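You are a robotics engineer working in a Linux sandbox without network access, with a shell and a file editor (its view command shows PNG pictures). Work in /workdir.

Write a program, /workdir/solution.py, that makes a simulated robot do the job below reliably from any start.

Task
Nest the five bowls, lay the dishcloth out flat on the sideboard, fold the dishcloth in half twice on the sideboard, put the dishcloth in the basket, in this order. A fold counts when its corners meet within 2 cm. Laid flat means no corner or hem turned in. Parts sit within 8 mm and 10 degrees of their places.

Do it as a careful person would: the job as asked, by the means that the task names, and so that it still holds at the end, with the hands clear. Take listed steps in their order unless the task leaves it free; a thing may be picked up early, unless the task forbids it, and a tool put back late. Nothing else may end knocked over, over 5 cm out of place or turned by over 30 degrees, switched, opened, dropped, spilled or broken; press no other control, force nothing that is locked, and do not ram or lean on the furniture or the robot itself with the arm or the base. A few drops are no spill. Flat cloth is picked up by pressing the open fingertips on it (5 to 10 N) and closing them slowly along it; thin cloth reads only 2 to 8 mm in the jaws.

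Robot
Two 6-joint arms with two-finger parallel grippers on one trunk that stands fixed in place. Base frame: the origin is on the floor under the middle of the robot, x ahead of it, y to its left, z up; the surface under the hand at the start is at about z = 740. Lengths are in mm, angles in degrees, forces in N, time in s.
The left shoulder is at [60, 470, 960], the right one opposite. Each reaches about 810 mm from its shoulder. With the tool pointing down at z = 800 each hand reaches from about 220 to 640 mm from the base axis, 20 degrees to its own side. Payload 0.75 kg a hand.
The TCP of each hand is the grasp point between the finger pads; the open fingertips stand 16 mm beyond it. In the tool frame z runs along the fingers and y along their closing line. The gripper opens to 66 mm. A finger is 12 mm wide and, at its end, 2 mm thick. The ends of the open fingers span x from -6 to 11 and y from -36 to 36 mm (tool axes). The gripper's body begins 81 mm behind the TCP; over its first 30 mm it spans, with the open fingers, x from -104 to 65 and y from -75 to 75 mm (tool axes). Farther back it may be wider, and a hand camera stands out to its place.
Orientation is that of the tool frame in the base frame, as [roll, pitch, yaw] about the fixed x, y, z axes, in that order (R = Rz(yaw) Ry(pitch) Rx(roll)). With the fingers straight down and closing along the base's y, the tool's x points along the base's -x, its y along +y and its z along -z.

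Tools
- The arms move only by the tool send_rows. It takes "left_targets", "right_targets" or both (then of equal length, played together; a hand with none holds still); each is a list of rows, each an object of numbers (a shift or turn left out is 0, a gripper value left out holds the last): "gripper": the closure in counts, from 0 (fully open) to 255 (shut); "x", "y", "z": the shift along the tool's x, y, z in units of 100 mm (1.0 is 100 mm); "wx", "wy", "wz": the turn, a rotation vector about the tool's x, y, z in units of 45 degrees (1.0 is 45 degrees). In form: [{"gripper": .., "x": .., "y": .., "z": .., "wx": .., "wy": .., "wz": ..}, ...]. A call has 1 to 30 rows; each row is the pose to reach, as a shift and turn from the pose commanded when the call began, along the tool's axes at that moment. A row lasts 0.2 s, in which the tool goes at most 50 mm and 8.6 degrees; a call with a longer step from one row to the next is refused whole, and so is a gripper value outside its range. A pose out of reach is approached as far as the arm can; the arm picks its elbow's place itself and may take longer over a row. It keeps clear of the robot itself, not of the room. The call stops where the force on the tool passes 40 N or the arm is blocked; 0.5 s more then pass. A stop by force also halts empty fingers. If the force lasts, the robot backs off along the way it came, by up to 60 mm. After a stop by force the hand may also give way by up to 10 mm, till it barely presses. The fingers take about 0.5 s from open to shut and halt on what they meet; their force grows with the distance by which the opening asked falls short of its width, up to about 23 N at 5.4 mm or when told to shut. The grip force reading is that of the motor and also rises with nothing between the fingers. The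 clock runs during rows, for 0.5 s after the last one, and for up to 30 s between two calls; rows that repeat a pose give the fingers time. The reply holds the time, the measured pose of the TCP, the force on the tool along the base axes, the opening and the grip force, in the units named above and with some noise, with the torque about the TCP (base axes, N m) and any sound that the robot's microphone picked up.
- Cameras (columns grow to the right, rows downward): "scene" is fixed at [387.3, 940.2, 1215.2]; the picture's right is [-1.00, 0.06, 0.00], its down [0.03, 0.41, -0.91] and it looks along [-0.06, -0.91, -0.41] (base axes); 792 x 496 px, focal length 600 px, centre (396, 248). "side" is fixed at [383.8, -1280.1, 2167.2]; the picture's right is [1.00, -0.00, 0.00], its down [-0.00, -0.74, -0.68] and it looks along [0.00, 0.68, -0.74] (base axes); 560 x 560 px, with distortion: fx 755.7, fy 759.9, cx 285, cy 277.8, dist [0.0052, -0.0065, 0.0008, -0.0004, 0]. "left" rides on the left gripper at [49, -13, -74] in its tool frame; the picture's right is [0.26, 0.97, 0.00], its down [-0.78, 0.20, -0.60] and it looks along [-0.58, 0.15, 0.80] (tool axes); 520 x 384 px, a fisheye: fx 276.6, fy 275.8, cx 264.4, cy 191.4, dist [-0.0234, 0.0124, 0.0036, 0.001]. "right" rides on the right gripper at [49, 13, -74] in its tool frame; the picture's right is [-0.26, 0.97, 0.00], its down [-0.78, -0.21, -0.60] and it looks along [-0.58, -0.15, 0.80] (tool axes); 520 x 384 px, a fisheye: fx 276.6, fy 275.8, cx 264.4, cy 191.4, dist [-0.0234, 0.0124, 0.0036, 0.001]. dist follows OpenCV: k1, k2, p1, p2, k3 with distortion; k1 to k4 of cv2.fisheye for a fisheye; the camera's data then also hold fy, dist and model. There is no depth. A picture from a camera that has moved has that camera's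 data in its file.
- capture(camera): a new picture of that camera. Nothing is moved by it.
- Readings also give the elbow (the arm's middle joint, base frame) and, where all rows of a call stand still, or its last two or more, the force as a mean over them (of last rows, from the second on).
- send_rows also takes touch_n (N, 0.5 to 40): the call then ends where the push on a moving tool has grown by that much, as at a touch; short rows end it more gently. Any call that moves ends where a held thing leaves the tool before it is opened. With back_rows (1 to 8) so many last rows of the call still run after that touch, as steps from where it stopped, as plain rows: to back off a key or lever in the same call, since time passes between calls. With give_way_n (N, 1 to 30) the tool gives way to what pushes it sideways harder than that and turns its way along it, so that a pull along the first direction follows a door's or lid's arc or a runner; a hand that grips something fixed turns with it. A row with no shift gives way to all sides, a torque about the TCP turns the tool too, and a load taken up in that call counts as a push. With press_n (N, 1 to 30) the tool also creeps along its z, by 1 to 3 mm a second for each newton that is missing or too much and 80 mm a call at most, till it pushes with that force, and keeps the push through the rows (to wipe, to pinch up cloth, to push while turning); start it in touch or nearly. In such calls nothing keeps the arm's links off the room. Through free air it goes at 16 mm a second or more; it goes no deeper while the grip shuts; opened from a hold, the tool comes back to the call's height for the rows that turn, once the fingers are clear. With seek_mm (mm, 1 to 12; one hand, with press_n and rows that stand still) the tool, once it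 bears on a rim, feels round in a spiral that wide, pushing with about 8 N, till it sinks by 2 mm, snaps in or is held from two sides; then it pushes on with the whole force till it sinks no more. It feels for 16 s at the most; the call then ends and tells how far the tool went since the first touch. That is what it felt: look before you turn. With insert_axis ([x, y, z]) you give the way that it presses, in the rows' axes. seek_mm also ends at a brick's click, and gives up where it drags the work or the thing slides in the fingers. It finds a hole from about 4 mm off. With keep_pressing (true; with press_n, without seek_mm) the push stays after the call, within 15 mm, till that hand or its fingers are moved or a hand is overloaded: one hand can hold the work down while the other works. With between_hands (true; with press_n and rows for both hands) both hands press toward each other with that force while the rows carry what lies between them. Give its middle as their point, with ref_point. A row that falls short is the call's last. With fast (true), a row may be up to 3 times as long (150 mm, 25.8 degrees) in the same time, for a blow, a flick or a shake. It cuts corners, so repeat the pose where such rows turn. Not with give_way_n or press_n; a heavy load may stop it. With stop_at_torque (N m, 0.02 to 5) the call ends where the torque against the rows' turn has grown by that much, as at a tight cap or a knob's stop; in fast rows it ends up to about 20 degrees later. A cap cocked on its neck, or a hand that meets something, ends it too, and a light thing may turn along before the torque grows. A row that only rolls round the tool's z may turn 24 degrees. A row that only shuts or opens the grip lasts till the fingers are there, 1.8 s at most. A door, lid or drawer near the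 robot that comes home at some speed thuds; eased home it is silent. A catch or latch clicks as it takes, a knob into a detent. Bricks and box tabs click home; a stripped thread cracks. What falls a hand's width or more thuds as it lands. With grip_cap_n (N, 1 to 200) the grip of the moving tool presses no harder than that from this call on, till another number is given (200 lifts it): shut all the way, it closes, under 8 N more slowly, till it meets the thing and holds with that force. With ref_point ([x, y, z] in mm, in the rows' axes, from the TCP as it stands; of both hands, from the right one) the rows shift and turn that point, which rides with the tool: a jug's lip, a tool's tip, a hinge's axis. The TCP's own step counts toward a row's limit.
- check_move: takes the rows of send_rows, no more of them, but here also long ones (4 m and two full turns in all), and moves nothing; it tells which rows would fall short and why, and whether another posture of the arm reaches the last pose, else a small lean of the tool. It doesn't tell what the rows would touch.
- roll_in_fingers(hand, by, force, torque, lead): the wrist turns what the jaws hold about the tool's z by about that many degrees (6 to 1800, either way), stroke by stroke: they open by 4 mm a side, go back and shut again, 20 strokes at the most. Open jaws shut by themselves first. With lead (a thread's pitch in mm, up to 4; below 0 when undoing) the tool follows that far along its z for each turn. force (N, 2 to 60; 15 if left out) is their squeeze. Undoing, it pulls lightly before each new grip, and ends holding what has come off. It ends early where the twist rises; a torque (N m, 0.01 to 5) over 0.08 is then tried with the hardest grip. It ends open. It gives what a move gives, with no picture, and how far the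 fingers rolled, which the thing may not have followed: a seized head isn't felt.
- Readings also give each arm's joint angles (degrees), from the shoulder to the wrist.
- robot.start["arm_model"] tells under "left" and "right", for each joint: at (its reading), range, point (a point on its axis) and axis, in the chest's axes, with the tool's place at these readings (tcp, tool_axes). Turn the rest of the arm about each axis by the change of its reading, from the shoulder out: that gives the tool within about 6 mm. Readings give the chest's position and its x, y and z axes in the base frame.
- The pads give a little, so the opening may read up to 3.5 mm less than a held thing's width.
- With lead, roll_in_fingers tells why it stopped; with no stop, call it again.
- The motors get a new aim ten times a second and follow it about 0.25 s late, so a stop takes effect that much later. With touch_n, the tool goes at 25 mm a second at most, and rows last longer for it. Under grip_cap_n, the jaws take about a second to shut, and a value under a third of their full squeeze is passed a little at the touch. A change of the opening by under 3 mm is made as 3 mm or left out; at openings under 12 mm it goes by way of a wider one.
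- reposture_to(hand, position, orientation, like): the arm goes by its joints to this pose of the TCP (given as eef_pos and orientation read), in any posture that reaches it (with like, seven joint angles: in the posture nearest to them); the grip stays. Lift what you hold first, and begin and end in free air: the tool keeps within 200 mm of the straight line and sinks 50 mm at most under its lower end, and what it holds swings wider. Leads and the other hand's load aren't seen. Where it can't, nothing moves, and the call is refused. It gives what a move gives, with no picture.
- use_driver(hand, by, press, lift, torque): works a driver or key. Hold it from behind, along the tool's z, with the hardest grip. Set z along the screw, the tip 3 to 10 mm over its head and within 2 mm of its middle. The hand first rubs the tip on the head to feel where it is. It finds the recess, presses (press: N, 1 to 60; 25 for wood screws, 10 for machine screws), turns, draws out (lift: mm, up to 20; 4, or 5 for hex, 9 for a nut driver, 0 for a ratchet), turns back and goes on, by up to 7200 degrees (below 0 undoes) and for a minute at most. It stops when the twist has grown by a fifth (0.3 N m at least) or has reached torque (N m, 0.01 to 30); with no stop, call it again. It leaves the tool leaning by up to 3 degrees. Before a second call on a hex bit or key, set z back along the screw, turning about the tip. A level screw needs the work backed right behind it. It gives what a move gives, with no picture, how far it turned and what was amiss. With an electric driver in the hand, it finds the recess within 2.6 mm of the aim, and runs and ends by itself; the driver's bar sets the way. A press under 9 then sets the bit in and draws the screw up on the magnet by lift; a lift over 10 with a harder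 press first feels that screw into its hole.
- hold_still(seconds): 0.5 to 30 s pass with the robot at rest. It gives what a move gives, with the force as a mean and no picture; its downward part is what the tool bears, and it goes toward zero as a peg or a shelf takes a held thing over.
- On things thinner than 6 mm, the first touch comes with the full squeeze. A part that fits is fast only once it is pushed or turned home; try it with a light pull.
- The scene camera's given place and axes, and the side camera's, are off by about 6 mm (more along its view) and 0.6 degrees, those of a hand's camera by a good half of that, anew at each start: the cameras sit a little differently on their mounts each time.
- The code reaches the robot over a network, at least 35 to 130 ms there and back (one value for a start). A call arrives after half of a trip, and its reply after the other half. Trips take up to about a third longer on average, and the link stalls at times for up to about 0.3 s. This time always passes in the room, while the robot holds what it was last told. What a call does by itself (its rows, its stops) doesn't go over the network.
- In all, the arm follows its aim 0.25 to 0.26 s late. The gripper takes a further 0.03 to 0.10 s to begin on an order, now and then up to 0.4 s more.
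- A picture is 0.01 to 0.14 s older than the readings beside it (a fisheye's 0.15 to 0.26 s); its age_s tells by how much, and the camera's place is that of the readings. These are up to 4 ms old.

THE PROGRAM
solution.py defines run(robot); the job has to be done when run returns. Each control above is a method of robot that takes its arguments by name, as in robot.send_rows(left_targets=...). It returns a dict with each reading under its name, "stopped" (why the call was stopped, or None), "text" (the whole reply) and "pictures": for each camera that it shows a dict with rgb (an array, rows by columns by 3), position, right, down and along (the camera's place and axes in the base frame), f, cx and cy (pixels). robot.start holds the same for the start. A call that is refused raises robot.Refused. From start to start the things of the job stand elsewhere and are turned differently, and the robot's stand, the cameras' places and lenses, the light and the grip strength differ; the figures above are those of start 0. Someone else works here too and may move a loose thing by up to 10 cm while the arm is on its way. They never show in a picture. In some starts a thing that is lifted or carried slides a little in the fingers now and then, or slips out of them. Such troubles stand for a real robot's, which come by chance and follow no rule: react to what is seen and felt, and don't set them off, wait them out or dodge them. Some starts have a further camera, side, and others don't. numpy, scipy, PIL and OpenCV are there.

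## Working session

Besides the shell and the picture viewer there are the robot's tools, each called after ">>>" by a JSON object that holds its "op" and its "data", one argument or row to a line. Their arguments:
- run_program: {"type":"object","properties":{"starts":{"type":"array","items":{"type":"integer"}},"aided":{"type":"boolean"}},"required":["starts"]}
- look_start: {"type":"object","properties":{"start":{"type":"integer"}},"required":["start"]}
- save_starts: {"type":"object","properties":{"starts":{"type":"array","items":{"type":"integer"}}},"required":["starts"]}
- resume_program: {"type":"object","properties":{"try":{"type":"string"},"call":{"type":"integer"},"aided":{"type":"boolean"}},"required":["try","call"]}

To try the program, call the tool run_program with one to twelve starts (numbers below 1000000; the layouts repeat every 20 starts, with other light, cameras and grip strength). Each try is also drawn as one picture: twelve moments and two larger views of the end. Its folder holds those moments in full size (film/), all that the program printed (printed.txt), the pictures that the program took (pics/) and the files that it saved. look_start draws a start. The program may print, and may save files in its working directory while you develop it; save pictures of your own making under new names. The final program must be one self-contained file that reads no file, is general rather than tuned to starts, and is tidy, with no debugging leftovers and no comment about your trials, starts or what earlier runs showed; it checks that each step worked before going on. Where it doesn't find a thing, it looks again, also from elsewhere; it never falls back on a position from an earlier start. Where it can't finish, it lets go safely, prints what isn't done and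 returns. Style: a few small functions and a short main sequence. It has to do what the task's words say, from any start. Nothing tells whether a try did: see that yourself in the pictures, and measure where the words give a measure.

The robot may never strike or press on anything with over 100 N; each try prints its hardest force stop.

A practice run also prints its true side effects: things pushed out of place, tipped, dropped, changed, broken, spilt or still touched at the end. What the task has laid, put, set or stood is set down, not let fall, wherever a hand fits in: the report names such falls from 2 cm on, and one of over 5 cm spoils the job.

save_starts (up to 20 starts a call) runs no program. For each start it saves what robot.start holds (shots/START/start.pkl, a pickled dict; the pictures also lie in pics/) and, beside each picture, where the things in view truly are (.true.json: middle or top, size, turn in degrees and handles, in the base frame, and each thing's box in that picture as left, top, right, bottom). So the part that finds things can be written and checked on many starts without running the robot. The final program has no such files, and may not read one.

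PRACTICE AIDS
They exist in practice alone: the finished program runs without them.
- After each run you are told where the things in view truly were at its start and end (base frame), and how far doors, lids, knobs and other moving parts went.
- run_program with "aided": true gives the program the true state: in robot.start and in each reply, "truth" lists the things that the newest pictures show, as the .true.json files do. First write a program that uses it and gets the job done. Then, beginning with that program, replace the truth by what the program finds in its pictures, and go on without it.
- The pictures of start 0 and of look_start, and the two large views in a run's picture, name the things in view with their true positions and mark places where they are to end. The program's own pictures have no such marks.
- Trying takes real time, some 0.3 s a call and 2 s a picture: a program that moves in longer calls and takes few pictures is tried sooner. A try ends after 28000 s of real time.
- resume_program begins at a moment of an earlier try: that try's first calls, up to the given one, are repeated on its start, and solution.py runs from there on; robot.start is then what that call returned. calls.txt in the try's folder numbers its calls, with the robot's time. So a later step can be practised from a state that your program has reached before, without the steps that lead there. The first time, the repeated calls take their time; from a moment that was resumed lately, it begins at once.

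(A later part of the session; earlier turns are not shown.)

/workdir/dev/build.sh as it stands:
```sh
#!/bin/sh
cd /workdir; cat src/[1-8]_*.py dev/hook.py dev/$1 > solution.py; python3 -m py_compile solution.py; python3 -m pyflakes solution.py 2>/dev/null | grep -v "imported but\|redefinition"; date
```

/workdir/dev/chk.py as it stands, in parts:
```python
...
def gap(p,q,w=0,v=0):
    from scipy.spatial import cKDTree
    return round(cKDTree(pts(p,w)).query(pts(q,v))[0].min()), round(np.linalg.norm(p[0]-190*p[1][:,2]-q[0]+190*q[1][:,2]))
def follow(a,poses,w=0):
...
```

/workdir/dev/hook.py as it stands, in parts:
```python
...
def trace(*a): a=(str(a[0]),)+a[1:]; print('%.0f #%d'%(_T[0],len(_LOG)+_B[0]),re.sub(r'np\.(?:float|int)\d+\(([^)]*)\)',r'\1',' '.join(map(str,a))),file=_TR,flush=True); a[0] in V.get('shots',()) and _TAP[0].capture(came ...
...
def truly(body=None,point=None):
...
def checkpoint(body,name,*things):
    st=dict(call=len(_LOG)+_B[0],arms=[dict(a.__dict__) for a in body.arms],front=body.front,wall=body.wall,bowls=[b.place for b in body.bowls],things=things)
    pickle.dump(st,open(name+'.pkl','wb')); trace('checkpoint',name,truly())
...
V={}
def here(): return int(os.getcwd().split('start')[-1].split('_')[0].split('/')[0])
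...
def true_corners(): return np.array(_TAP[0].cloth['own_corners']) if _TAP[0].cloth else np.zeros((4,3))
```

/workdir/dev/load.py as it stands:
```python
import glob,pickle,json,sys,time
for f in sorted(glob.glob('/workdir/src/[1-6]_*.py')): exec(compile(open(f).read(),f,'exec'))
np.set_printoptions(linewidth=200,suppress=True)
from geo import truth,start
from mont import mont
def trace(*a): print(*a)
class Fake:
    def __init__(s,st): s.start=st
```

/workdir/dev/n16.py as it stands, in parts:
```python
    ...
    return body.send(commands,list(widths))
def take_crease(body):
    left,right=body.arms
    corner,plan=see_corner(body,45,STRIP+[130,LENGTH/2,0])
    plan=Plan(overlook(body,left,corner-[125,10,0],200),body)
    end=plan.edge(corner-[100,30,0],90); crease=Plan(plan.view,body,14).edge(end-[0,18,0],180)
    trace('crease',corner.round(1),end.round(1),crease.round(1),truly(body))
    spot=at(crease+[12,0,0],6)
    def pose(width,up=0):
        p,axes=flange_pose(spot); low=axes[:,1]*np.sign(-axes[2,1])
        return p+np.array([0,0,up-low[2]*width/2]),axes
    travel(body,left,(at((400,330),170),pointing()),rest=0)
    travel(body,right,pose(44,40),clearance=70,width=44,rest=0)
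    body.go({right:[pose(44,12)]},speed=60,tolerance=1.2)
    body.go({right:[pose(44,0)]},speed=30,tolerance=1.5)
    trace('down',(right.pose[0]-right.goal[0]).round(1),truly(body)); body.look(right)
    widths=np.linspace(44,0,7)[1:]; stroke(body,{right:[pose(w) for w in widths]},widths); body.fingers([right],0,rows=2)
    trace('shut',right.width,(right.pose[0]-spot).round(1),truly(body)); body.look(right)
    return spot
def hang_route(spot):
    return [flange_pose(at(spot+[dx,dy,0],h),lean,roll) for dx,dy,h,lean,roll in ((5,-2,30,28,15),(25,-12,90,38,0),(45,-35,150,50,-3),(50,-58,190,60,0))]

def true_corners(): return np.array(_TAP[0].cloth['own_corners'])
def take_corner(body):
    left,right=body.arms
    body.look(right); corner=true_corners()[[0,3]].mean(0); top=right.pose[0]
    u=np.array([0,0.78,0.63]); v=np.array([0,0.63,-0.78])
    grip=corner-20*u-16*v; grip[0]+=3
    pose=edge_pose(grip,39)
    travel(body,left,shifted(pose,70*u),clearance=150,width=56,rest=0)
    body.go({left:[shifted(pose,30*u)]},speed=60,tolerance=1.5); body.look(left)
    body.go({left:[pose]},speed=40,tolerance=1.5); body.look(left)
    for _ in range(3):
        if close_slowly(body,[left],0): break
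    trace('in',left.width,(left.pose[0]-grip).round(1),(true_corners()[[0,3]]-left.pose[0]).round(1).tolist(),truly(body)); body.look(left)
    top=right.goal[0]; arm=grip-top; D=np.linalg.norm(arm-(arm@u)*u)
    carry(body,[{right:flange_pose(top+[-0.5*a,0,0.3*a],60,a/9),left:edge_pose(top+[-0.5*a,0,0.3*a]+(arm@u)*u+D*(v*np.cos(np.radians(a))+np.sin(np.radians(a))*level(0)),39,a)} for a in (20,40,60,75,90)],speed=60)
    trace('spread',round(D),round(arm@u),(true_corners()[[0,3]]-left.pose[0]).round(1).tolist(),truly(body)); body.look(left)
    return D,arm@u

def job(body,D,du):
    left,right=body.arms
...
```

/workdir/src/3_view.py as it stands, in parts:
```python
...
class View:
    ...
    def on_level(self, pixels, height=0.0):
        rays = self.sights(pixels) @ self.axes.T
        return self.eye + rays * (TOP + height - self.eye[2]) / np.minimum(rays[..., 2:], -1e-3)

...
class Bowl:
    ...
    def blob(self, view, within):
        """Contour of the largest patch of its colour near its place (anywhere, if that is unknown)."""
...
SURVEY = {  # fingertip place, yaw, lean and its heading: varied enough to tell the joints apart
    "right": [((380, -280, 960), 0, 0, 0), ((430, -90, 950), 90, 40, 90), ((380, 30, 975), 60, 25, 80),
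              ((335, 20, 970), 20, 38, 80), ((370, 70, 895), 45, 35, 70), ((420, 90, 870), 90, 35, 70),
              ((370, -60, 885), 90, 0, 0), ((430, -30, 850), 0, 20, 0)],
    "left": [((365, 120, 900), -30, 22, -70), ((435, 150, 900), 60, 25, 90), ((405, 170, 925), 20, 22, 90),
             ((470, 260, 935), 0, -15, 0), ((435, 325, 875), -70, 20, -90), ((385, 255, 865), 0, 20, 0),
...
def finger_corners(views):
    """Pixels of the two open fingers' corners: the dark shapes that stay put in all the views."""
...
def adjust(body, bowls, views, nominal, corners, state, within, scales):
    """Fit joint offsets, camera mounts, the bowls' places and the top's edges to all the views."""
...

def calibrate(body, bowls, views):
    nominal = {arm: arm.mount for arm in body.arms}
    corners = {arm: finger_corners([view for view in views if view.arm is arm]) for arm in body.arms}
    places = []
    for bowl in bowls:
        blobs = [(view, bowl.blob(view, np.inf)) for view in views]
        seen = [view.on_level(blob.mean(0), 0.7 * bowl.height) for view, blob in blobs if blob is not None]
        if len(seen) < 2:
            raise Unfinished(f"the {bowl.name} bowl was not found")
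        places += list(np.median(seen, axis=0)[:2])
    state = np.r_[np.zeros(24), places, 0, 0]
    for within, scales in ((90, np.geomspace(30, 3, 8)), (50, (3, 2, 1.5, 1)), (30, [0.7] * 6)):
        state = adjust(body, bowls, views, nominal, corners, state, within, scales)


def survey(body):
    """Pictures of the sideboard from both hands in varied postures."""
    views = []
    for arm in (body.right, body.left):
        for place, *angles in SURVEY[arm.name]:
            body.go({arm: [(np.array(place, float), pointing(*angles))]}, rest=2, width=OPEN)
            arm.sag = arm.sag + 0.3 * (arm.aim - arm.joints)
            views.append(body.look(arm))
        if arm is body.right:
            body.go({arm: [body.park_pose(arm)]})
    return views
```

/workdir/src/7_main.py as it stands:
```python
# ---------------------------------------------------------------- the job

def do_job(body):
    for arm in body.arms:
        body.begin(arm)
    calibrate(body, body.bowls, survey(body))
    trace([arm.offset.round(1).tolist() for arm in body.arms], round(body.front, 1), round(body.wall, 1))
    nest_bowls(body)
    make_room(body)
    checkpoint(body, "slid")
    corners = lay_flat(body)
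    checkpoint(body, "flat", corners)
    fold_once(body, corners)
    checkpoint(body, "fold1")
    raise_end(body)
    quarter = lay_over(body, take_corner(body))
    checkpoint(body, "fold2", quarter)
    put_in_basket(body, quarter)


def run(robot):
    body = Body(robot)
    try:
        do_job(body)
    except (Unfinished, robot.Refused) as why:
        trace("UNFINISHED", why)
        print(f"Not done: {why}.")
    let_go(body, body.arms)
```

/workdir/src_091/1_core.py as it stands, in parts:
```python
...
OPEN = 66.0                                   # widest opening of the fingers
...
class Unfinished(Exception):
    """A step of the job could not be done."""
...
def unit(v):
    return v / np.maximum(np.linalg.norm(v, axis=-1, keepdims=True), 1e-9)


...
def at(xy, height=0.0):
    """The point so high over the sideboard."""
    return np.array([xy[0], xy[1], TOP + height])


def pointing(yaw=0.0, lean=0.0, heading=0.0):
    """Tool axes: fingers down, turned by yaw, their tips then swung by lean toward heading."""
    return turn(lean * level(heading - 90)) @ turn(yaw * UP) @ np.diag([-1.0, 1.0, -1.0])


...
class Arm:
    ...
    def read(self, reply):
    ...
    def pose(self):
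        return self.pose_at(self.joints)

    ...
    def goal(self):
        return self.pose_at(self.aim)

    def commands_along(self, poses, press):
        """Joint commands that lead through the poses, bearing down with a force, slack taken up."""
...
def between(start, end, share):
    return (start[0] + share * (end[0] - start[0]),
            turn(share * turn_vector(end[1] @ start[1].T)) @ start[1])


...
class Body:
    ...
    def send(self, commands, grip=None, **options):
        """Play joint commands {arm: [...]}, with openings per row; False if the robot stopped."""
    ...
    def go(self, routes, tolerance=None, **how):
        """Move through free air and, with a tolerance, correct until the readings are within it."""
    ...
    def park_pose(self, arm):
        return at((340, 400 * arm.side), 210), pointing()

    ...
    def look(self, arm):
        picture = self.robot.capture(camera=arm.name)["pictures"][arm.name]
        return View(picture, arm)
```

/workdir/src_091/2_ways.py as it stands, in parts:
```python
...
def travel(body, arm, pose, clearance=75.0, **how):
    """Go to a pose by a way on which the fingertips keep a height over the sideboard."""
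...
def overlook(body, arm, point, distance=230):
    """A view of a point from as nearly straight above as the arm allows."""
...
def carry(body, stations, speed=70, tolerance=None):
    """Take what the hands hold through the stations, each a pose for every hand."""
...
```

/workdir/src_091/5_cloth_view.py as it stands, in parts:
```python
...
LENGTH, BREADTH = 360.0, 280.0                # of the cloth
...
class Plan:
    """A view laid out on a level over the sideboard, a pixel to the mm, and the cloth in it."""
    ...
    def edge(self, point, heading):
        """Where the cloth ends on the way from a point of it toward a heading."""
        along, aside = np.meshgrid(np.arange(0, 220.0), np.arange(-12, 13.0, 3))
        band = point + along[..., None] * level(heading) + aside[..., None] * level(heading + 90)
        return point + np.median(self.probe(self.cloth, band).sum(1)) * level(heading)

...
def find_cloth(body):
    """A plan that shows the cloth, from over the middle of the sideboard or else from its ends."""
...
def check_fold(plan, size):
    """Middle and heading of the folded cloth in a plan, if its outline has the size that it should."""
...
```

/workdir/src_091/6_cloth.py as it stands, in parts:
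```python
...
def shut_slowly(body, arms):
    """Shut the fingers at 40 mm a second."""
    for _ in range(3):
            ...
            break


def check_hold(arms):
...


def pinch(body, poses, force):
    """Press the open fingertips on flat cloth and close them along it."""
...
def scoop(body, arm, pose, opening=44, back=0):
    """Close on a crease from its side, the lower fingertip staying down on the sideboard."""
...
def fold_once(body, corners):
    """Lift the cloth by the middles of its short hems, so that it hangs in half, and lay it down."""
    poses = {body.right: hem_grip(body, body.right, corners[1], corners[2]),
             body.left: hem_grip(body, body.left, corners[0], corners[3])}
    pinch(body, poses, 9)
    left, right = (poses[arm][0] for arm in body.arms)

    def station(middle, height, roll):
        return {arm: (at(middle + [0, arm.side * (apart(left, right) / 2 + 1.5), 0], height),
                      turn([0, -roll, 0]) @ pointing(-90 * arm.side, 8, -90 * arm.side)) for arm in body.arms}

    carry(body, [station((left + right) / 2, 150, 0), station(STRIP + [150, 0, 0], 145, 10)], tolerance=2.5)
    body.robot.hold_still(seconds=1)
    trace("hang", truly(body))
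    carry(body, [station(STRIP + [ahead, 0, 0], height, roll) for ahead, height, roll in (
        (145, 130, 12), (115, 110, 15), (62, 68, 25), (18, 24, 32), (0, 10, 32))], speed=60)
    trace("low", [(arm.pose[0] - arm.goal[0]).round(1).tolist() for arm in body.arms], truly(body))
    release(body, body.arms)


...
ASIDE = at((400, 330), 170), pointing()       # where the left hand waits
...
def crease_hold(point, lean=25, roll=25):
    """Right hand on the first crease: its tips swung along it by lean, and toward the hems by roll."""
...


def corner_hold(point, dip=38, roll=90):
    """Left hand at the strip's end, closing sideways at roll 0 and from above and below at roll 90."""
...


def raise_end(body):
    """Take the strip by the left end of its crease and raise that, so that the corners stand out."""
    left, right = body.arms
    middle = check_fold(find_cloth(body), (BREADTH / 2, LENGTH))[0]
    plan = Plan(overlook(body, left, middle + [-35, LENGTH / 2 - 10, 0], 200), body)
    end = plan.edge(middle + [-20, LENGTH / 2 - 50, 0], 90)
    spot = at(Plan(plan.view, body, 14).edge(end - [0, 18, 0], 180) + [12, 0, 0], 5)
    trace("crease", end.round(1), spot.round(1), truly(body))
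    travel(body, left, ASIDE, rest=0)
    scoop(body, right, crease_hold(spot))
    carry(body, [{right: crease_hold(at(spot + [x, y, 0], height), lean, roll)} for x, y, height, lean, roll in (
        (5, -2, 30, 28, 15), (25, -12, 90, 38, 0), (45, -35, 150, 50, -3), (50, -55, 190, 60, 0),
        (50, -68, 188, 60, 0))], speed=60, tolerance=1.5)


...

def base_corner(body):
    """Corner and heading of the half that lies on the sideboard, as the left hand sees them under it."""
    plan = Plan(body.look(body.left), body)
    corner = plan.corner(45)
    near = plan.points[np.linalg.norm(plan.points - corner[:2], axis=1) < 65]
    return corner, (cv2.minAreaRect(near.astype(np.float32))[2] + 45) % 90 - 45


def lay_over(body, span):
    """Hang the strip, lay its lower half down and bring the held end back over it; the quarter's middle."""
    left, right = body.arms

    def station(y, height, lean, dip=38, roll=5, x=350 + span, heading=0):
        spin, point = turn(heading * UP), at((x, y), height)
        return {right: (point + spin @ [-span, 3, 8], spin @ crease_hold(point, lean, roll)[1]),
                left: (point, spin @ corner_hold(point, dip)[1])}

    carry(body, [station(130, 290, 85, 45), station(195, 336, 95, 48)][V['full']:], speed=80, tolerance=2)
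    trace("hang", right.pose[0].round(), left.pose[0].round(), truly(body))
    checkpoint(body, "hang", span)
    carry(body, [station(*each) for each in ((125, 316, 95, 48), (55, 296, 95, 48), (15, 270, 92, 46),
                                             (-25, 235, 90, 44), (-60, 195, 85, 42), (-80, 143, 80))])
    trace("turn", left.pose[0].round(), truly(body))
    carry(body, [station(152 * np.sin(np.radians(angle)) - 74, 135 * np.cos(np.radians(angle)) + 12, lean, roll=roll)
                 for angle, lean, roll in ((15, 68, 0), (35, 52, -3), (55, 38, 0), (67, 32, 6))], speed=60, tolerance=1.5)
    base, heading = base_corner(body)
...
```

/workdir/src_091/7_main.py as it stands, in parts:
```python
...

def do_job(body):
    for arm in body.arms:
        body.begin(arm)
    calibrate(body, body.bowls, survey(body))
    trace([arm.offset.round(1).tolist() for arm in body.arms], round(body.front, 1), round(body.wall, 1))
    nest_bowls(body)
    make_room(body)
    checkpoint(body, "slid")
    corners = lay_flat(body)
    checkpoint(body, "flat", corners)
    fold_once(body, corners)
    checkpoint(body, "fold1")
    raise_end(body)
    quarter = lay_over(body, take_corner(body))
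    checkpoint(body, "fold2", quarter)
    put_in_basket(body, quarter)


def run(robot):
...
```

```bash
cd /workdir && python3 - <<'E'
p='src/3_view.py'; s=open(p).read()
old=s[s.index('def calibrate(body'):]
new='''def survey(body, shift):
    """Pictures of the sideboard from both hands in varied postures."""
    views = []
    for arm in (body.right, body.left):
        for place, *angles in SURVEY[arm.name]:
            body.go({arm: [(np.add(place, shift), pointing(*angles))]}, rest=2, width=OPEN)
            arm.sag = arm.sag + 0.3 * (arm.aim - arm.joints)
            views.append(body.look(arm))
        if arm is body.right or any(shift):
            body.go({arm: [body.park_pose(arm)]})
    return views


def rough_place(bowl, views):
    """Where most of the views show a bowl; None unless two of them do."""
    blobs = [(view, bowl.blob(view, np.inf)) for view in views]
    seen = [view.on_level(blob.mean(0), 0.7 * bowl.height) for view, blob in blobs if blob is not None]
    return np.median(seen, axis=0)[:2] if len(seen) > 1 else None


def calibrate(body):
    """Look round till all the bowls are seen, and calibrate the arms on them."""
    views = []
    for shift in ((0.0, 0.0, 0.0), (-20.0, -40.0, 20.0)):
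        body.go({body.left: [body.park_pose(body.left)]}, rest=0) if views else None
        views += survey(body, shift)
        places = [rough_place(bowl, views) for bowl in body.bowls]
        missing = [bowl.name for bowl, place in zip(body.bowls, places) if place is None]
        if not missing:
            break
    else:
        raise Unfinished(f"the {missing[0]} bowl was not found")
    nominal = {arm: arm.mount for arm in body.arms}
    corners = {arm: finger_corners([view for view in views if view.arm is arm]) for arm in body.arms}
    state = np.r_[np.zeros(24), np.ravel(places), 0, 0]
    for within, scales in ((90, np.geomspace(30, 3, 8)), (50, (3, 2, 1.5, 1)), (30, [0.7] * 6)):
        state = adjust(body, body.bowls, views, nominal, corners, state, within, scales)


'''
new=new.replace('''        if arm is body.right or any(shift):
            body.go({arm: [body.park_pose(arm)]})
''','''        if arm is body.right:
            body.go({arm: [body.park_pose(arm)]})
''').replace('''        body.go({body.left: [body.park_pose(body.left)]}, rest=0) if views else None
''','').replace('''        if not missing:
            break
    else:''','''        if not missing:
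            break
        body.go({body.left: [body.park_pose(body.left)]})
    else:''')
open(p,'w').write(s.replace(old,new))
p='src/7_main.py'; s=open(p).read()
s=s.replace("calibrate(body, body.bowls, survey(body))","calibrate(body)")
s=s.replace("""    raise_end(body)
    quarter = lay_over(body, take_corner(body))""","""    quarter = lay_over(body, take_corner(body, *take_crease(body)))""")
open(p,'w').write(s)

p='src/6_cloth.py'; s=open(p).read()
old=s[s.index('def raise_end(body'):s.index('def base_corner(body')]
new='''def take_crease(body):
    """Take the strip by the left end of its crease; that spot, and the corner across from it."""
    left, right = body.arms
    middle = check_fold(find_cloth(body), (BREADTH / 2, LENGTH))[0]
    plan = Plan(overlook(body, left, middle + [-35, LENGTH / 2 - 10, 0], 200), body)
    end, corner = plan.edge(middle + [-20, LENGTH / 2 - 50, 0], 90), plan.corner(45)
    spot = at(Plan(plan.view, body, 14).edge(end - [0, 18, 0], 180) + [12, 0, 0], 5)
    trace("crease", end.round(1), spot.round(1), truly(body), corner.round())
    travel(body, left, ASIDE, rest=0)
    scoop(body, right, crease_hold(spot))
    checkpoint(body, "crease", spot, corner)
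    return spot, corner


def take_corner(body, spot, corner):
    """Raise the crease's end, pass a finger under the end hem and take it at the corner; the span."""
    left, right = body.arms
    lifts = [{right: crease_hold(at(spot + [x, y, 0], height), lean, roll)} for x, y, height, lean, roll in (
        (6, -4, 35, 27, 28), (14, -8, 55, 30, 32), (24, -14, 75, 32, 35), (38, -20, 95, 34, 35), (50, -26, 110, 36, 32))]

    def under(back, depth, height, roll, width=60):
        point, axes = corner_hold(at(corner - [back, depth, 0], height), 37, roll)
        return point + axes[:, 1] * np.sign(axes[2, 1]) * width / 2, axes

    if V['way'] == 0:
        carry(body, lifts[:3], speed=60, tolerance=1.5)
        back, roll = 60, 65
    else:
        carry(body, lifts, speed=60, tolerance=1.5)
        back, roll = 32, 50
    trace("raised", truly(body))
    travel(body, left, under(back, -22, 25, roll), clearance=75, width=60, rest=0)
    body.go({left: [under(back, -10, 6, roll)]}, speed=40, tolerance=1.5)
    body.go({left: [under(back, 20, 5, roll)]}, speed=40, tolerance=1.5)
    trace("under", (left.pose[0] - left.goal[0]).round(1), truly(body))
    body.look(left)
    if V['way'] == 1:
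        carry(body, lifts[3:1:-1], speed=50)
    body.go({left: [under(24, 20, 5, 65)]}, speed=30, tolerance=1.5)
    trace("traced", truly(body))
    body.look(left)
    widths = np.linspace(60, 0, 9)[1:]
    grip = under(24 - V['dx'], 20 + V['dy'], 26, 65, 0)
    commands, left.aim, left.lead = left.commands_along([between(left.goal, grip, 1 - width / 60) for width in widths], 0)
    body.send({left: commands}, list(widths))
    shut_slowly(body, [left])
    axes = left.pose[1]
    trace("in", left.width, (left.pose[0] - grip[0]).round(1), ((true_corners()[[0, 3]] - left.pose[0]) @ -axes[:, [0, 2]]).round(1).tolist(), truly(body))
    body.look(left)
    check_hold([left])
    way = left.pose[0] - right.pose[0]
    span = np.linalg.norm(way)
    top = right.goal[0]

    def station(share):
        point = top + share * (at((350, 112), 125) - top)
        return {right: crease_hold(point, 32 + 18 * share, 35 - 25 * share),
                left: corner_hold(point + span * unit(unit(way) * (1 - share) + share * unit(np.array([span, -3, -8]))), 38, 65 + 25 * share)}

    carry(body, [station(share) for share in (1 / 3, 2 / 3, 1)], speed=60)
    trace("spread", round(span), truly(body))
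    return span


'''
s=s.replace(old,new)
s=s.replace("[station(130, 290, 85, 45), station(195, 336, 95, 48)][V['full']:]","[station(118, 210, 70, 42), station(135, 290, 85, 45), station(195, 336, 95, 48)]")
s=s.replace('''    pinch(body, poses, 9)
''','''    pinch(body, poses, 9)
    body.look(body.left), body.look(body.right)
''')
s=s.replace('''    trace("hang", truly(body))
''','''    trace("hang", truly(body))
    body.look(body.left), body.look(body.right)
''')
open(p,'w').write(s)
E
cat > dev/n20.py <<'E'
def vary(robot):
    k=here()
    V.update(way=k//2%2,dx=0,dy=8,shots=('hang','low','traced','in','spread'),deep=20,low=4,lean=45,open=40,back=30)
    trace('V',dict(way=V['way']))
E
cat dev/chk.py; sh dev/build.sh n20.py
```

```text
from load import *
import pickle
st=pickle.load(open('/workdir/runs/070_start115/fold1.pkl','rb')); arms={}
for dd in st['arms']:
    a=Arm.__new__(Arm); a.__dict__.update(dd); arms[a.name]=a
R,L=arms['right'],arms['left']
def box(lo,hi,n=5): return np.stack(np.meshgrid(*[np.linspace(l,h,n) for l,h in zip(lo,hi)]),-1).reshape(-1,3)
def hull(w=0):
    P=[box((-37,-75,-105),(37,75,-65),7),box((-106,-24,-140),(0,24,-92)),box((37,-28,-100),(70,28,-60)),box((-35,-35,-230),(35,35,-105))]
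    for s in np.linspace(0,61,8):
        h=6+s*0.42; t=2+s*0.33
        for sd in (-1,1): P.append(box((3.5-h,sd*w/2,16-s),(3.5+h,sd*(w/2+t),16-s),3))
    return np.vstack(P)
def pts(p,w=0): return p[0]+(hull(w)-TIP)@p[1].T
def gap(p,q,w=0,v=0):
    from scipy.spatial import cKDTree
    return round(cKDTree(pts(p,w)).query(pts(q,v))[0].min()), round(np.linalg.norm(p[0]-190*p[1][:,2]-q[0]+190*q[1][:,2]))
def follow(a,poses,w=0):
    j=a.posture(poses[0]); last=poses[0]
    for p in poses:
        worst=0
        for s in np.linspace(0,1,11)[1:]:
            k=a.joints_for(between(last,p,s),j)
            if k is None: print('unreachable',between(last,p,s)[0].round()); return
            worst=max(worst,abs(k-j).max()); j=k
        last=p; P=pts(p,w); B=P[np.linalg.norm(P-p[0],axis=1)>45]; m=(P[:,2]>845)&(P[:,2]<890)
        print(a.name[0],(p[0]-[0,0,TOP]).round(),j.round(),'step',round(worst),'low',round(B[:,2].min()-TOP),'x',round(P[:,0].min()),round(P[:,0].max()),'slab',round(P[m,0].min()) if m.any() else None)
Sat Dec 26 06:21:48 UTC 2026
```

```bash
cd /workdir/dev && cat > t17.py <<'E'
from chk import *
spot=at((351,111),5); corner=at((472,133))
lifts=[crease_hold(at(spot+[x,y,0],h),lean,roll) for x,y,h,lean,roll in ((6, -4, 35, 27, 28), (14, -8, 55, 30, 32), (24, -14, 75, 32, 35), (38, -20, 95, 34, 35), (50, -26, 110, 36, 32))]
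def under(back, depth, height, roll, width=60):
    point, axes = corner_hold(at(corner - [back, depth, 0], height), 37, roll)
    return point + axes[:, 1] * np.sign(axes[2, 1]) * width / 2, axes
follow(R,lifts)
A=[under(60,-22,75,65),under(60,-22,25,65),under(60,20,5,65),under(24,20,5,65)]
follow(L,A,60); print([gap(lifts[2],p,0,60) for p in A]); print(A[2][1].round(2))
B=[under(32,-22,75,50),under(32,20,5,50)]; follow(L,B,60); print([gap(lifts[4],p,0,60) for p in B])
grip=under(24,28,26,65,0); follow(L,[grip]); top=lifts[2][0]; way=grip[0]-top; span=np.linalg.norm(way); print(span)
def station(share):
    point = top + share * (at((350, 112), 125) - top)
    return crease_hold(point, 32 + 18 * share, 35 - 25 * share),corner_hold(point + span * unit(unit(way) * (1 - share) + share * unit(np.array([span, -3, -8]))), 38, 65 + 25 * share)
S=[station(s) for s in (0,1/3,2/3,1)]
def st2(y, height, lean, dip=38, roll=5, x=350 + span):
    point=at((x,y),height); return crease_hold(point+[-span,3,8],lean,roll),corner_hold(point,dip)
S+=[st2(118, 210, 70, 42), st2(135, 290, 85, 45), st2(195, 336, 95, 48)]
follow(R,[s[0] for s in S]); follow(L,[s[1] for s in S]); print([gap(*s) for s in S])
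E
python3 t17.py
```

```text
r [357. 107.  35.] [ 68.  52.  68. -35.  29.   8.] step 0 low 51 x 211 385 slab 234
r [365. 103.  55.] [ 68.  49.  72. -46.  28.  20.] step 1 low 63 x 205 386 slab 237
r [375.  97.  75.] [ 68.  47.  75. -53.  27.  27.] step 1 low 77 x 205 390 slab 244
r [389.  91.  95.] [ 66.  44.  77. -52.  25.  26.] step 0 low 96 x 219 404 slab 258
r [401.  85. 110.] [ 63.  41.  78. -42.  21.  15.] step 1 low 111 x 241 422 slab 273
l [425. 139.  97.] [ 22.  30. 108.  80.  48.  -9.] step 0 low 77 x 353 534 slab 353
l [425. 139.  47.] [ 22.  38. 108.  86.  47. -18.] step 1 low 27 x 353 534 slab 353
l [425.  97.  27.] [ 28.  43. 102.  90.  44. -18.] step 1 low 7 x 353 534 slab 358
l [461.  97.  27.] [ 26.  46.  94.  83.  46. -11.] step 1 low 7 x 389 570 slab 394
[(60, 318), (58, 322), (30, 290), (48, 311)]
[[-0.91 -0.42  0.  ]
 [-0.25  0.55 -0.8 ]
 [ 0.34 -0.72 -0.6 ]]
l [459. 141.  93.] [ 20.  35. 101.  76.  50.  10.] step 0 low 75 x 385 559 slab 385
l [459.  99.  23.] [25. 46. 94. 84. 46.  3.] step 1 low 5 x 385 559 slab 390
[(80, 343), (40, 322)]
l [448. 105.  26.] [ 25.  45.  98.  86.  46. -14.] step 0 low 7 x 376 557 slab 382
88.28363381737297
r [375.  97.  75.] [ 68.  47.  75. -53.  27.  27.] step 0 low 77 x 205 390 slab 244
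r [367. 102.  92.] [ 65.  43.  79. -35.  17.  11.] step 3 low 94 x 225 397 slab 245
r [358. 107. 108.] [ 62.  40.  81.   9.  12. -31.] step 6 low 108 x 248 404 slab 251
r [350. 112. 125.] [ 59.  39.  82.  56.  17. -77.] step 6 low 119 x 255 410 slab 261
r [350. 121. 218.] [  55.   33.   86.  103.   28. -120.] step 7 low 181 x 265 418 slab None
r [350. 138. 298.] [  55.   31.   83.  121.   34. -132.] step 2 low 238 x 265 418 slab None
r [350. 198. 344.] [  59.   41.   65.  128.   33. -133.] step 2 low 267 x 265 418 slab None
l [448. 105.  26.] [ 26.  44.  98.  84.  45. -13.] step 0 low 9 x 376 557 slab 382
l [447. 106.  55.] [ 25.  40.  99.  81.  45. -17.] step 0 low 39 x 375 559 slab 375
l [444. 108.  86.] [ 26.  35. 100.  78.  46. -20.] step 0 low 73 x 374 556 slab 374
l [438. 109. 117.] [ 26.  30. 101.  75.  47. -24.] step 0 low 108 x 371 547 slab 371
l [438. 118. 210.] [26. 20. 96. 58. 53. -2.] step 2 low 208 x 372 548 slab None
l [438. 135. 290.] [25. 14. 87. 48. 64. 12.] step 2 low 294 x 372 548 slab None
l [438. 195. 336.] [18.  9. 83. 43. 75. 14.] step 1 low 346 x 372 548 slab None
[(47, 308), (50, 312), (55, 314), (60, 314), (67, 337), (67, 354), (67, 362)]
```

```bash
cd /workdir && sed -i 's/dx=0,/dx=11,/' dev/n20.py && sh dev/build.sh n20.py
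```

```text
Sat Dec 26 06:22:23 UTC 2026
```

>>> {"op": "run_program", "data": {
  "starts": [124,125,126,127,130,131,136,138,140,141,144,146],
  "aided": true
}}

```text
start 124: the program ran to its end; ended at 555 s after 398 calls; force stops 0; side effects: none; picture: runs/092_start124/film.png
truly, at the start (base frame, mm): blue prep bowl middle [356.0, 196.0, 765.0], turned -73.0 degrees; green prep bowl middle [559.0, 363.0, 763.0], turned -86.0 degrees; yellow prep bowl middle [376.0, 356.0, 761.0], turned -77.0 degrees; orange prep bowl middle [485.0, 147.0, 759.0], turned -86.0 degrees; red prep bowl middle [547.0, 261.0, 757.0], turned -86.0 degrees; dishcloth middle [417.0, -27.0, 753.0], its own corners [[337.0, 77.0, 741.0], [332.0, -116.0, 741.0], [520.0, -131.0, 751.0], [513.0, 61.0, 741.0]], 40% lying open; sideboard top [448.0, -30.0, 740.0], turned 90.0 degrees; cloth basket top [440.0, -355.0, 744.0], turned -90.0 degrees
truly, at the end (base frame, mm): blue prep bowl middle [357.0, 316.0, 765.0], turned -73.0 degrees; green prep bowl middle [358.0, 314.0, 767.0], turned -72.0 degrees; yellow prep bowl middle [359.0, 319.0, 769.0], turned -72.0 degrees; orange prep bowl middle [357.0, 316.0, 771.0], turned -99.0 degrees; red prep bowl middle [360.0, 319.0, 773.0], turned -77.0 degrees; dishcloth middle [441.0, -362.0, 749.0], its own corners [[531.0, -285.0, 745.0], [493.0, -281.0, 746.0], [511.0, -287.0, 745.0], [520.0, -287.0, 748.0]], 28% lying open; sideboard top [448.0, -30.0, 740.0], turned 90.0 degrees; cloth basket top [440.0, -355.0, 744.0], turned -90.0 degrees; basket middle [440.0, -355.0, 762.0], turned -90.0 degrees

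start 125: the program ran to its end; ended at 466 s after 345 calls; force stops 0; side effects: none; picture: runs/092_start125/film.png
truly, at the start (base frame, mm): blue prep bowl middle [349.0, 220.0, 765.0], turned -79.0 degrees; green prep bowl middle [564.0, 354.0, 763.0], turned -88.0 degrees; yellow prep bowl middle [439.0, 371.0, 761.0], turned -97.0 degrees; orange prep bowl middle [465.0, 185.0, 759.0], turned -82.0 degrees; red prep bowl middle [554.0, 176.0, 757.0], turned -100.0 degrees; dishcloth middle [417.0, -27.0, 753.0], its own corners [[337.0, 77.0, 741.0], [332.0, -116.0, 741.0], [520.0, -131.0, 751.0], [513.0, 61.0, 741.0]], 40% lying open; sideboard top [448.0, -30.0, 740.0], turned 90.0 degrees; cloth basket top [440.0, -355.0, 744.0], turned -90.0 degrees; basket middle [440.0, -355.0, 762.0], turned -90.0 degrees
truly, at the end (base frame, mm): blue prep bowl middle [348.0, 320.0, 765.0], turned -80.0 degrees; green prep bowl middle [351.0, 319.0, 767.0], turned -71.0 degrees; yellow prep bowl middle [352.0, 323.0, 769.0], turned -98.0 degrees; orange prep bowl middle [350.0, 323.0, 771.0], turned -83.0 degrees; red prep bowl middle [348.0, 321.0, 773.0], turned -159.0 degrees; dishcloth middle [392.0, 21.0, 746.0], its own corners [[468.0, 104.0, 750.0], [423.0, 114.0, 741.0], [465.0, 89.0, 741.0], [463.0, 103.0, 754.0]], 30% lying open; sideboard top [448.0, -30.0, 740.0], turned 90.0 degrees; cloth basket top [440.0, -355.0, 744.0], turned -90.0 degrees; basket middle [440.0, -355.0, 762.0], turned -90.0 degrees
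Not done: a fold did not come out even.

start 126: the program ran to its end; ended at 515 s after 368 calls; force stops 0; side effects: none; picture: runs/092_start126/film.png
truly, at the start (base frame, mm): blue prep bowl middle [333.0, 319.0, 765.0], turned -86.0 degrees; green prep bowl middle [570.0, 343.0, 763.0], turned -83.0 degrees; yellow prep bowl middle [452.0, 373.0, 761.0], turned -89.0 degrees; orange prep bowl middle [452.0, 210.0, 759.0], turned -85.0 degrees; red prep bowl middle [587.0, 140.0, 757.0], turned -119.0 degrees; dishcloth middle [417.0, -27.0, 753.0], its own corners [[337.0, 77.0, 741.0], [332.0, -116.0, 741.0], [520.0, -131.0, 751.0], [513.0, 61.0, 741.0]], 40% lying open; sideboard top [448.0, -30.0, 740.0], turned 90.0 degrees; cloth basket top [440.0, -355.0, 744.0], turned -90.0 degrees
truly, at the end (base frame, mm): blue prep bowl middle [333.0, 320.0, 765.0], turned -86.0 degrees; green prep bowl middle [333.0, 318.0, 767.0], turned -49.0 degrees; yellow prep bowl middle [333.0, 323.0, 769.0], turned -88.0 degrees; orange prep bowl middle [330.0, 324.0, 771.0], turned -78.0 degrees; red prep bowl middle [332.0, 325.0, 773.0], turned -156.0 degrees; dishcloth middle [431.0, -368.0, 750.0], its own corners [[505.0, -282.0, 747.0], [493.0, -288.0, 747.0], [505.0, -291.0, 745.0], [495.0, -290.0, 750.0]], 26% lying open; sideboard top [448.0, -30.0, 740.0], turned 90.0 degrees; cloth basket top [440.0, -355.0, 744.0], turned -90.0 degrees; basket middle [440.0, -355.0, 762.0], turned -90.0 degrees

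start 127: the program ran to its end; ended at 468 s after 325 calls; force stops 0; side effects: none; picture: runs/092_start127/film.png
truly, at the start (base frame, mm): blue prep bowl middle [338.0, 272.0, 765.0], turned -76.0 degrees; green prep bowl middle [545.0, 360.0, 763.0], turned -85.0 degrees; yellow prep bowl middle [373.0, 383.0, 761.0], turned -89.0 degrees; orange prep bowl middle [482.0, 211.0, 759.0], turned -81.0 degrees; red prep bowl middle [570.0, 263.0, 757.0], turned -101.0 degrees; dishcloth middle [417.0, -28.0, 753.0], its own corners [[337.0, 77.0, 741.0], [332.0, -116.0, 741.0], [520.0, -131.0, 751.0], [513.0, 60.0, 741.0]], 40% lying open; sideboard top [448.0, -30.0, 740.0], turned 90.0 degrees; cloth basket top [440.0, -355.0, 744.0], turned -90.0 degrees; basket middle [440.0, -355.0, 762.0], turned -90.0 degrees
truly, at the end (base frame, mm): blue prep bowl middle [337.0, 319.0, 765.0], turned -75.0 degrees; green prep bowl middle [339.0, 321.0, 767.0], turned -69.0 degrees; yellow prep bowl middle [342.0, 318.0, 769.0], turned -91.0 degrees; orange prep bowl middle [339.0, 315.0, 771.0], turned -80.0 degrees; red prep bowl middle [338.0, 320.0, 773.0], turned -42.0 degrees; dishcloth middle [385.0, 16.0, 746.0], its own corners [[459.0, 98.0, 741.0], [412.0, 106.0, 741.0], [454.0, 88.0, 741.0], [458.0, 101.0, 749.0]], 28% lying open; sideboard top [448.0, -30.0, 740.0], turned 90.0 degrees; cloth basket top [440.0, -355.0, 744.0], turned -90.0 degrees; basket middle [440.0, -355.0, 762.0], turned -90.0 degrees
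Not done: a fold did not come out even.

start 130: the program ran to its end; ended at 511 s after 366 calls; force stops 0; side effects: none; picture: runs/092_start130/film.png
truly, at the start (base frame, mm): blue prep bowl middle [324.0, 262.0, 765.0], turned -92.0 degrees; green prep bowl middle [546.0, 371.0, 763.0], turned -88.0 degrees; yellow prep bowl middle [426.0, 379.0, 761.0], turned -89.0 degrees; orange prep bowl middle [589.0, 123.0, 759.0], turned -88.0 degrees; red prep bowl middle [532.0, 273.0, 757.0], turned -73.0 degrees; dishcloth middle [417.0, -28.0, 753.0], its own corners [[337.0, 77.0, 741.0], [332.0, -116.0, 741.0], [520.0, -131.0, 751.0], [513.0, 60.0, 741.0]], 40% lying open; sideboard top [448.0, -30.0, 740.0], turned 90.0 degrees; cloth basket top [440.0, -355.0, 744.0], turned -90.0 degrees; basket middle [440.0, -355.0, 762.0], turned -90.0 degrees
truly, at the end (base frame, mm): blue prep bowl middle [326.0, 317.0, 765.0], turned -92.0 degrees; green prep bowl middle [325.0, 320.0, 767.0], turned -57.0 degrees; yellow prep bowl middle [323.0, 323.0, 769.0], turned -90.0 degrees; orange prep bowl middle [325.0, 320.0, 771.0], turned -143.0 degrees; red prep bowl middle [328.0, 321.0, 773.0], turned -67.0 degrees; dishcloth middle [439.0, -373.0, 749.0], its own corners [[522.0, -275.0, 746.0], [520.0, -284.0, 745.0], [456.0, -270.0, 745.0], [415.0, -402.0, 751.0]], 30% lying open; sideboard top [448.0, -30.0, 740.0], turned 90.0 degrees; cloth basket top [440.0, -355.0, 744.0], turned -90.0 degrees; basket middle [440.0, -355.0, 762.0], turned -90.0 degrees

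start 131: the program ran to its end; ended at 540 s after 386 calls; force stops 0; side effects: none; picture: runs/092_start131/film.png
truly, at the start (base frame, mm): blue prep bowl middle [356.0, 245.0, 765.0], turned -89.0 degrees; green prep bowl middle [555.0, 349.0, 763.0], turned -82.0 degrees; yellow prep bowl middle [326.0, 363.0, 761.0], turned -91.0 degrees; orange prep bowl middle [484.0, 244.0, 759.0], turned -91.0 degrees; red prep bowl middle [562.0, 166.0, 757.0], turned -91.0 degrees; dishcloth middle [417.0, -27.0, 753.0], its own corners [[337.0, 77.0, 741.0], [332.0, -116.0, 741.0], [520.0, -131.0, 751.0], [513.0, 61.0, 741.0]], 40% lying open; sideboard top [448.0, -30.0, 740.0], turned 90.0 degrees; cloth basket top [440.0, -355.0, 744.0], turned -90.0 degrees; basket middle [440.0, -355.0, 762.0], turned -90.0 degrees
truly, at the end (base frame, mm): blue prep bowl middle [355.0, 320.0, 765.0], turned -88.0 degrees; green prep bowl middle [358.0, 323.0, 767.0], turned -69.0 degrees; yellow prep bowl middle [355.0, 323.0, 769.0], turned -96.0 degrees; orange prep bowl middle [356.0, 324.0, 771.0], turned -88.0 degrees; red prep bowl middle [356.0, 320.0, 773.0], turned -163.0 degrees; dishcloth middle [436.0, -363.0, 749.0], its own corners [[509.0, -279.0, 745.0], [486.0, -279.0, 746.0], [517.0, -290.0, 745.0], [502.0, -282.0, 749.0]], 28% lying open; sideboard top [448.0, -30.0, 740.0], turned 90.0 degrees; cloth basket top [440.0, -355.0, 744.0], turned -90.0 degrees; basket middle [440.0, -355.0, 762.0], turned -90.0 degrees

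start 136: the program ran to its end; ended at 354 s after 257 calls; force stops 0; side effects: none; picture: runs/092_start136/film.png
truly, at the start (base frame, mm): blue prep bowl middle [324.0, 319.0, 765.0], turned -90.0 degrees; green prep bowl middle [577.0, 352.0, 763.0], turned -91.0 degrees; yellow prep bowl middle [469.0, 342.0, 761.0], turned -87.0 degrees; orange prep bowl middle [527.0, 145.0, 759.0], turned -78.0 degrees; red prep bowl middle [474.0, 245.0, 757.0], turned -107.0 degrees; dishcloth middle [417.0, -27.0, 753.0], its own corners [[337.0, 77.0, 741.0], [332.0, -116.0, 741.0], [520.0, -131.0, 751.0], [513.0, 61.0, 741.0]], 40% lying open; sideboard top [448.0, -30.0, 740.0], turned 90.0 degrees; cloth basket top [440.0, -355.0, 744.0], turned -90.0 degrees; basket middle [440.0, -355.0, 762.0], turned -90.0 degrees
truly, at the end (base frame, mm): blue prep bowl middle [325.0, 322.0, 765.0], turned -90.0 degrees; green prep bowl middle [324.0, 321.0, 767.0], turned -167.0 degrees; yellow prep bowl middle [325.0, 324.0, 769.0], turned -73.0 degrees; orange prep bowl middle [324.0, 322.0, 771.0], turned -135.0 degrees; red prep bowl middle [323.0, 319.0, 773.0], turned -83.0 degrees; dishcloth middle [420.0, -3.0, 745.0], its own corners [[319.0, 185.0, 744.0], [317.0, -175.0, 741.0], [489.0, -190.0, 741.0], [514.0, 168.0, 741.0]], 71% lying open; sideboard top [448.0, -30.0, 740.0], turned 90.0 degrees; cloth basket top [440.0, -355.0, 744.0], turned -90.0 degrees; basket middle [440.0, -355.0, 762.0], turned -90.0 degrees
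Not done: a fold did not come out even.

start 138: the program ran to its end; ended at 548 s after 381 calls; force stops 0; side effects: none; picture: runs/092_start138/film.png
truly, at the start (base frame, mm): blue prep bowl middle [361.0, 168.0, 765.0], turned -100.0 degrees; green prep bowl middle [542.0, 362.0, 763.0], turned -95.0 degrees; yellow prep bowl middle [396.0, 384.0, 761.0], turned -90.0 degrees; orange prep bowl middle [585.0, 124.0, 759.0], turned -90.0 degrees; red prep bowl middle [557.0, 233.0, 757.0], turned -62.0 degrees; dishcloth middle [417.0, -27.0, 753.0], its own corners [[337.0, 77.0, 741.0], [332.0, -116.0, 741.0], [520.0, -131.0, 751.0], [513.0, 61.0, 741.0]], 40% lying open; sideboard top [448.0, -30.0, 740.0], turned 90.0 degrees; cloth basket top [440.0, -355.0, 744.0], turned -90.0 degrees; basket middle [440.0, -355.0, 762.0], turned -90.0 degrees
truly, at the end (base frame, mm): blue prep bowl middle [361.0, 315.0, 765.0], turned -98.0 degrees; green prep bowl middle [363.0, 317.0, 767.0], turned -99.0 degrees; yellow prep bowl middle [364.0, 321.0, 769.0], turned -88.0 degrees; orange prep bowl middle [361.0, 319.0, 771.0], turned -166.0 degrees; red prep bowl middle [361.0, 319.0, 773.0], turned -64.0 degrees; dishcloth middle [435.0, -352.0, 750.0], its own corners [[487.0, -259.0, 748.0], [498.0, -265.0, 747.0], [512.0, -269.0, 745.0], [484.0, -271.0, 751.0]], 29% lying open; sideboard top [448.0, -30.0, 740.0], turned 90.0 degrees; cloth basket top [440.0, -355.0, 744.0], turned -90.0 degrees; basket middle [440.0, -355.0, 762.0], turned -90.0 degrees

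start 140: the program ran to its end; ended at 529 s after 389 calls; force stops 1, the hardest at 40 N; side effects: none; picture: runs/092_start140/film.png
truly, at the start (base frame, mm): blue prep bowl middle [337.0, 271.0, 765.0], turned -92.0 degrees; green prep bowl middle [542.0, 370.0, 763.0], turned -90.0 degrees; yellow prep bowl middle [436.0, 351.0, 761.0], turned -90.0 degrees; orange prep bowl middle [562.0, 136.0, 759.0], turned -85.0 degrees; red prep bowl middle [501.0, 243.0, 757.0], turned -108.0 degrees; dishcloth middle [417.0, -28.0, 753.0], its own corners [[337.0, 77.0, 741.0], [332.0, -116.0, 741.0], [520.0, -131.0, 751.0], [513.0, 60.0, 741.0]], 40% lying open; sideboard top [448.0, -30.0, 740.0], turned 90.0 degrees; cloth basket top [440.0, -355.0, 744.0], turned -90.0 degrees; basket middle [440.0, -355.0, 762.0], turned -90.0 degrees
truly, at the end (base frame, mm): blue prep bowl middle [335.0, 315.0, 765.0], turned -90.0 degrees; green prep bowl middle [336.0, 314.0, 767.0], turned -46.0 degrees; yellow prep bowl middle [335.0, 319.0, 769.0], turned -86.0 degrees; orange prep bowl middle [334.0, 317.0, 771.0], turned -173.0 degrees; red prep bowl middle [332.0, 315.0, 773.0], turned -131.0 degrees; dishcloth middle [431.0, -368.0, 750.0], its own corners [[493.0, -278.0, 747.0], [480.0, -290.0, 746.0], [512.0, -297.0, 745.0], [490.0, -277.0, 749.0]], 28% lying open; sideboard top [448.0, -30.0, 740.0], turned 90.0 degrees; cloth basket top [440.0, -355.0, 744.0], turned -90.0 degrees; basket middle [440.0, -355.0, 762.0], turned -90.0 degrees

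start 141: the program ran to its end; ended at 521 s after 375 calls; force stops 0; side effects: none; picture: runs/092_start141/film.png
truly, at the start (base frame, mm): blue prep bowl middle [338.0, 221.0, 765.0], turned -95.0 degrees; green prep bowl middle [567.0, 344.0, 763.0], turned -90.0 degrees; yellow prep bowl middle [382.0, 354.0, 761.0], turned -108.0 degrees; orange prep bowl middle [534.0, 141.0, 759.0], turned -122.0 degrees; red prep bowl middle [515.0, 241.0, 757.0], turned -86.0 degrees; dishcloth middle [417.0, -28.0, 753.0], its own corners [[337.0, 77.0, 741.0], [332.0, -116.0, 741.0], [520.0, -131.0, 751.0], [513.0, 60.0, 741.0]], 40% lying open; sideboard top [448.0, -30.0, 740.0], turned 90.0 degrees; cloth basket top [440.0, -355.0, 744.0], turned -90.0 degrees
truly, at the end (base frame, mm): blue prep bowl middle [337.0, 320.0, 765.0], turned -97.0 degrees; green prep bowl middle [338.0, 322.0, 767.0], turned -62.0 degrees; yellow prep bowl middle [339.0, 325.0, 769.0], turned -113.0 degrees; orange prep bowl middle [340.0, 324.0, 771.0], turned 178.0 degrees; red prep bowl middle [339.0, 321.0, 773.0], turned -139.0 degrees; dishcloth middle [435.0, -367.0, 749.0], its own corners [[507.0, -280.0, 745.0], [476.0, -274.0, 747.0], [520.0, -295.0, 745.0], [496.0, -285.0, 751.0]], 28% lying open; sideboard top [448.0, -30.0, 740.0], turned 90.0 degrees; cloth basket top [440.0, -355.0, 744.0], turned -90.0 degrees; basket middle [440.0, -355.0, 762.0], turned -90.0 degrees

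start 144: the program ran to its end; ended at 510 s after 360 calls; force stops 0; side effects: none; picture: runs/092_start144/film.png
truly, at the start (base frame, mm): blue prep bowl middle [356.0, 196.0, 765.0], turned -73.0 degrees; green prep bowl middle [559.0, 363.0, 763.0], turned -86.0 degrees; yellow prep bowl middle [376.0, 356.0, 761.0], turned -78.0 degrees; orange prep bowl middle [485.0, 147.0, 759.0], turned -86.0 degrees; red prep bowl middle [547.0, 260.0, 757.0], turned -86.0 degrees; dishcloth middle [417.0, -28.0, 753.0], its own corners [[337.0, 77.0, 741.0], [332.0, -116.0, 741.0], [520.0, -131.0, 751.0], [513.0, 60.0, 741.0]], 40% lying open; sideboard top [448.0, -30.0, 740.0], turned 90.0 degrees; cloth basket top [440.0, -355.0, 744.0], turned -90.0 degrees; basket middle [440.0, -355.0, 762.0], turned -90.0 degrees
truly, at the end (base frame, mm): blue prep bowl middle [359.0, 318.0, 765.0], turned -74.0 degrees; green prep bowl middle [358.0, 318.0, 767.0], turned -72.0 degrees; yellow prep bowl middle [359.0, 322.0, 769.0], turned -80.0 degrees; orange prep bowl middle [359.0, 318.0, 771.0], turned -100.0 degrees; red prep bowl middle [359.0, 322.0, 773.0], turned -70.0 degrees; dishcloth middle [440.0, -366.0, 749.0], its own corners [[514.0, -279.0, 745.0], [486.0, -279.0, 746.0], [508.0, -289.0, 745.0], [509.0, -280.0, 749.0]], 27% lying open; sideboard top [448.0, -30.0, 740.0], turned 90.0 degrees; cloth basket top [440.0, -355.0, 744.0], turned -90.0 degrees; basket middle [440.0, -355.0, 762.0], turned -90.0 degrees

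start 146: the program ran to its end; ended at 360 s after 259 calls; force stops 0; side effects: none; picture: runs/092_start146/film.png
truly, at the start (base frame, mm): blue prep bowl middle [333.0, 319.0, 765.0], turned -86.0 degrees; green prep bowl middle [570.0, 343.0, 763.0], turned -83.0 degrees; yellow prep bowl middle [452.0, 373.0, 761.0], turned -89.0 degrees; orange prep bowl middle [452.0, 210.0, 759.0], turned -85.0 degrees; red prep bowl middle [587.0, 139.0, 757.0], turned -119.0 degrees; dishcloth middle [417.0, -28.0, 753.0], its own corners [[337.0, 77.0, 741.0], [332.0, -116.0, 741.0], [520.0, -131.0, 751.0], [513.0, 60.0, 741.0]], 40% lying open; sideboard top [448.0, -30.0, 740.0], turned 90.0 degrees; cloth basket top [440.0, -355.0, 744.0], turned -90.0 degrees; basket middle [440.0, -355.0, 762.0], turned -90.0 degrees
truly, at the end (base frame, mm): blue prep bowl middle [333.0, 319.0, 765.0], turned -86.0 degrees; green prep bowl middle [330.0, 318.0, 767.0], turned -53.0 degrees; yellow prep bowl middle [331.0, 322.0, 769.0], turned -87.0 degrees; orange prep bowl middle [330.0, 320.0, 771.0], turned -86.0 degrees; red prep bowl middle [333.0, 322.0, 773.0], turned -173.0 degrees; dishcloth middle [417.0, 32.0, 750.0], its own corners [[459.0, 165.0, 741.0], [296.0, -77.0, 741.0], [509.0, -109.0, 741.0], [451.0, 176.0, 748.0]], 46% lying open; sideboard top [448.0, -30.0, 740.0], turned 90.0 degrees; cloth basket top [440.0, -355.0, 744.0], turned -90.0 degrees; basket middle [440.0, -355.0, 762.0], turned -90.0 degrees
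Not done: a fold did not come out even.
```

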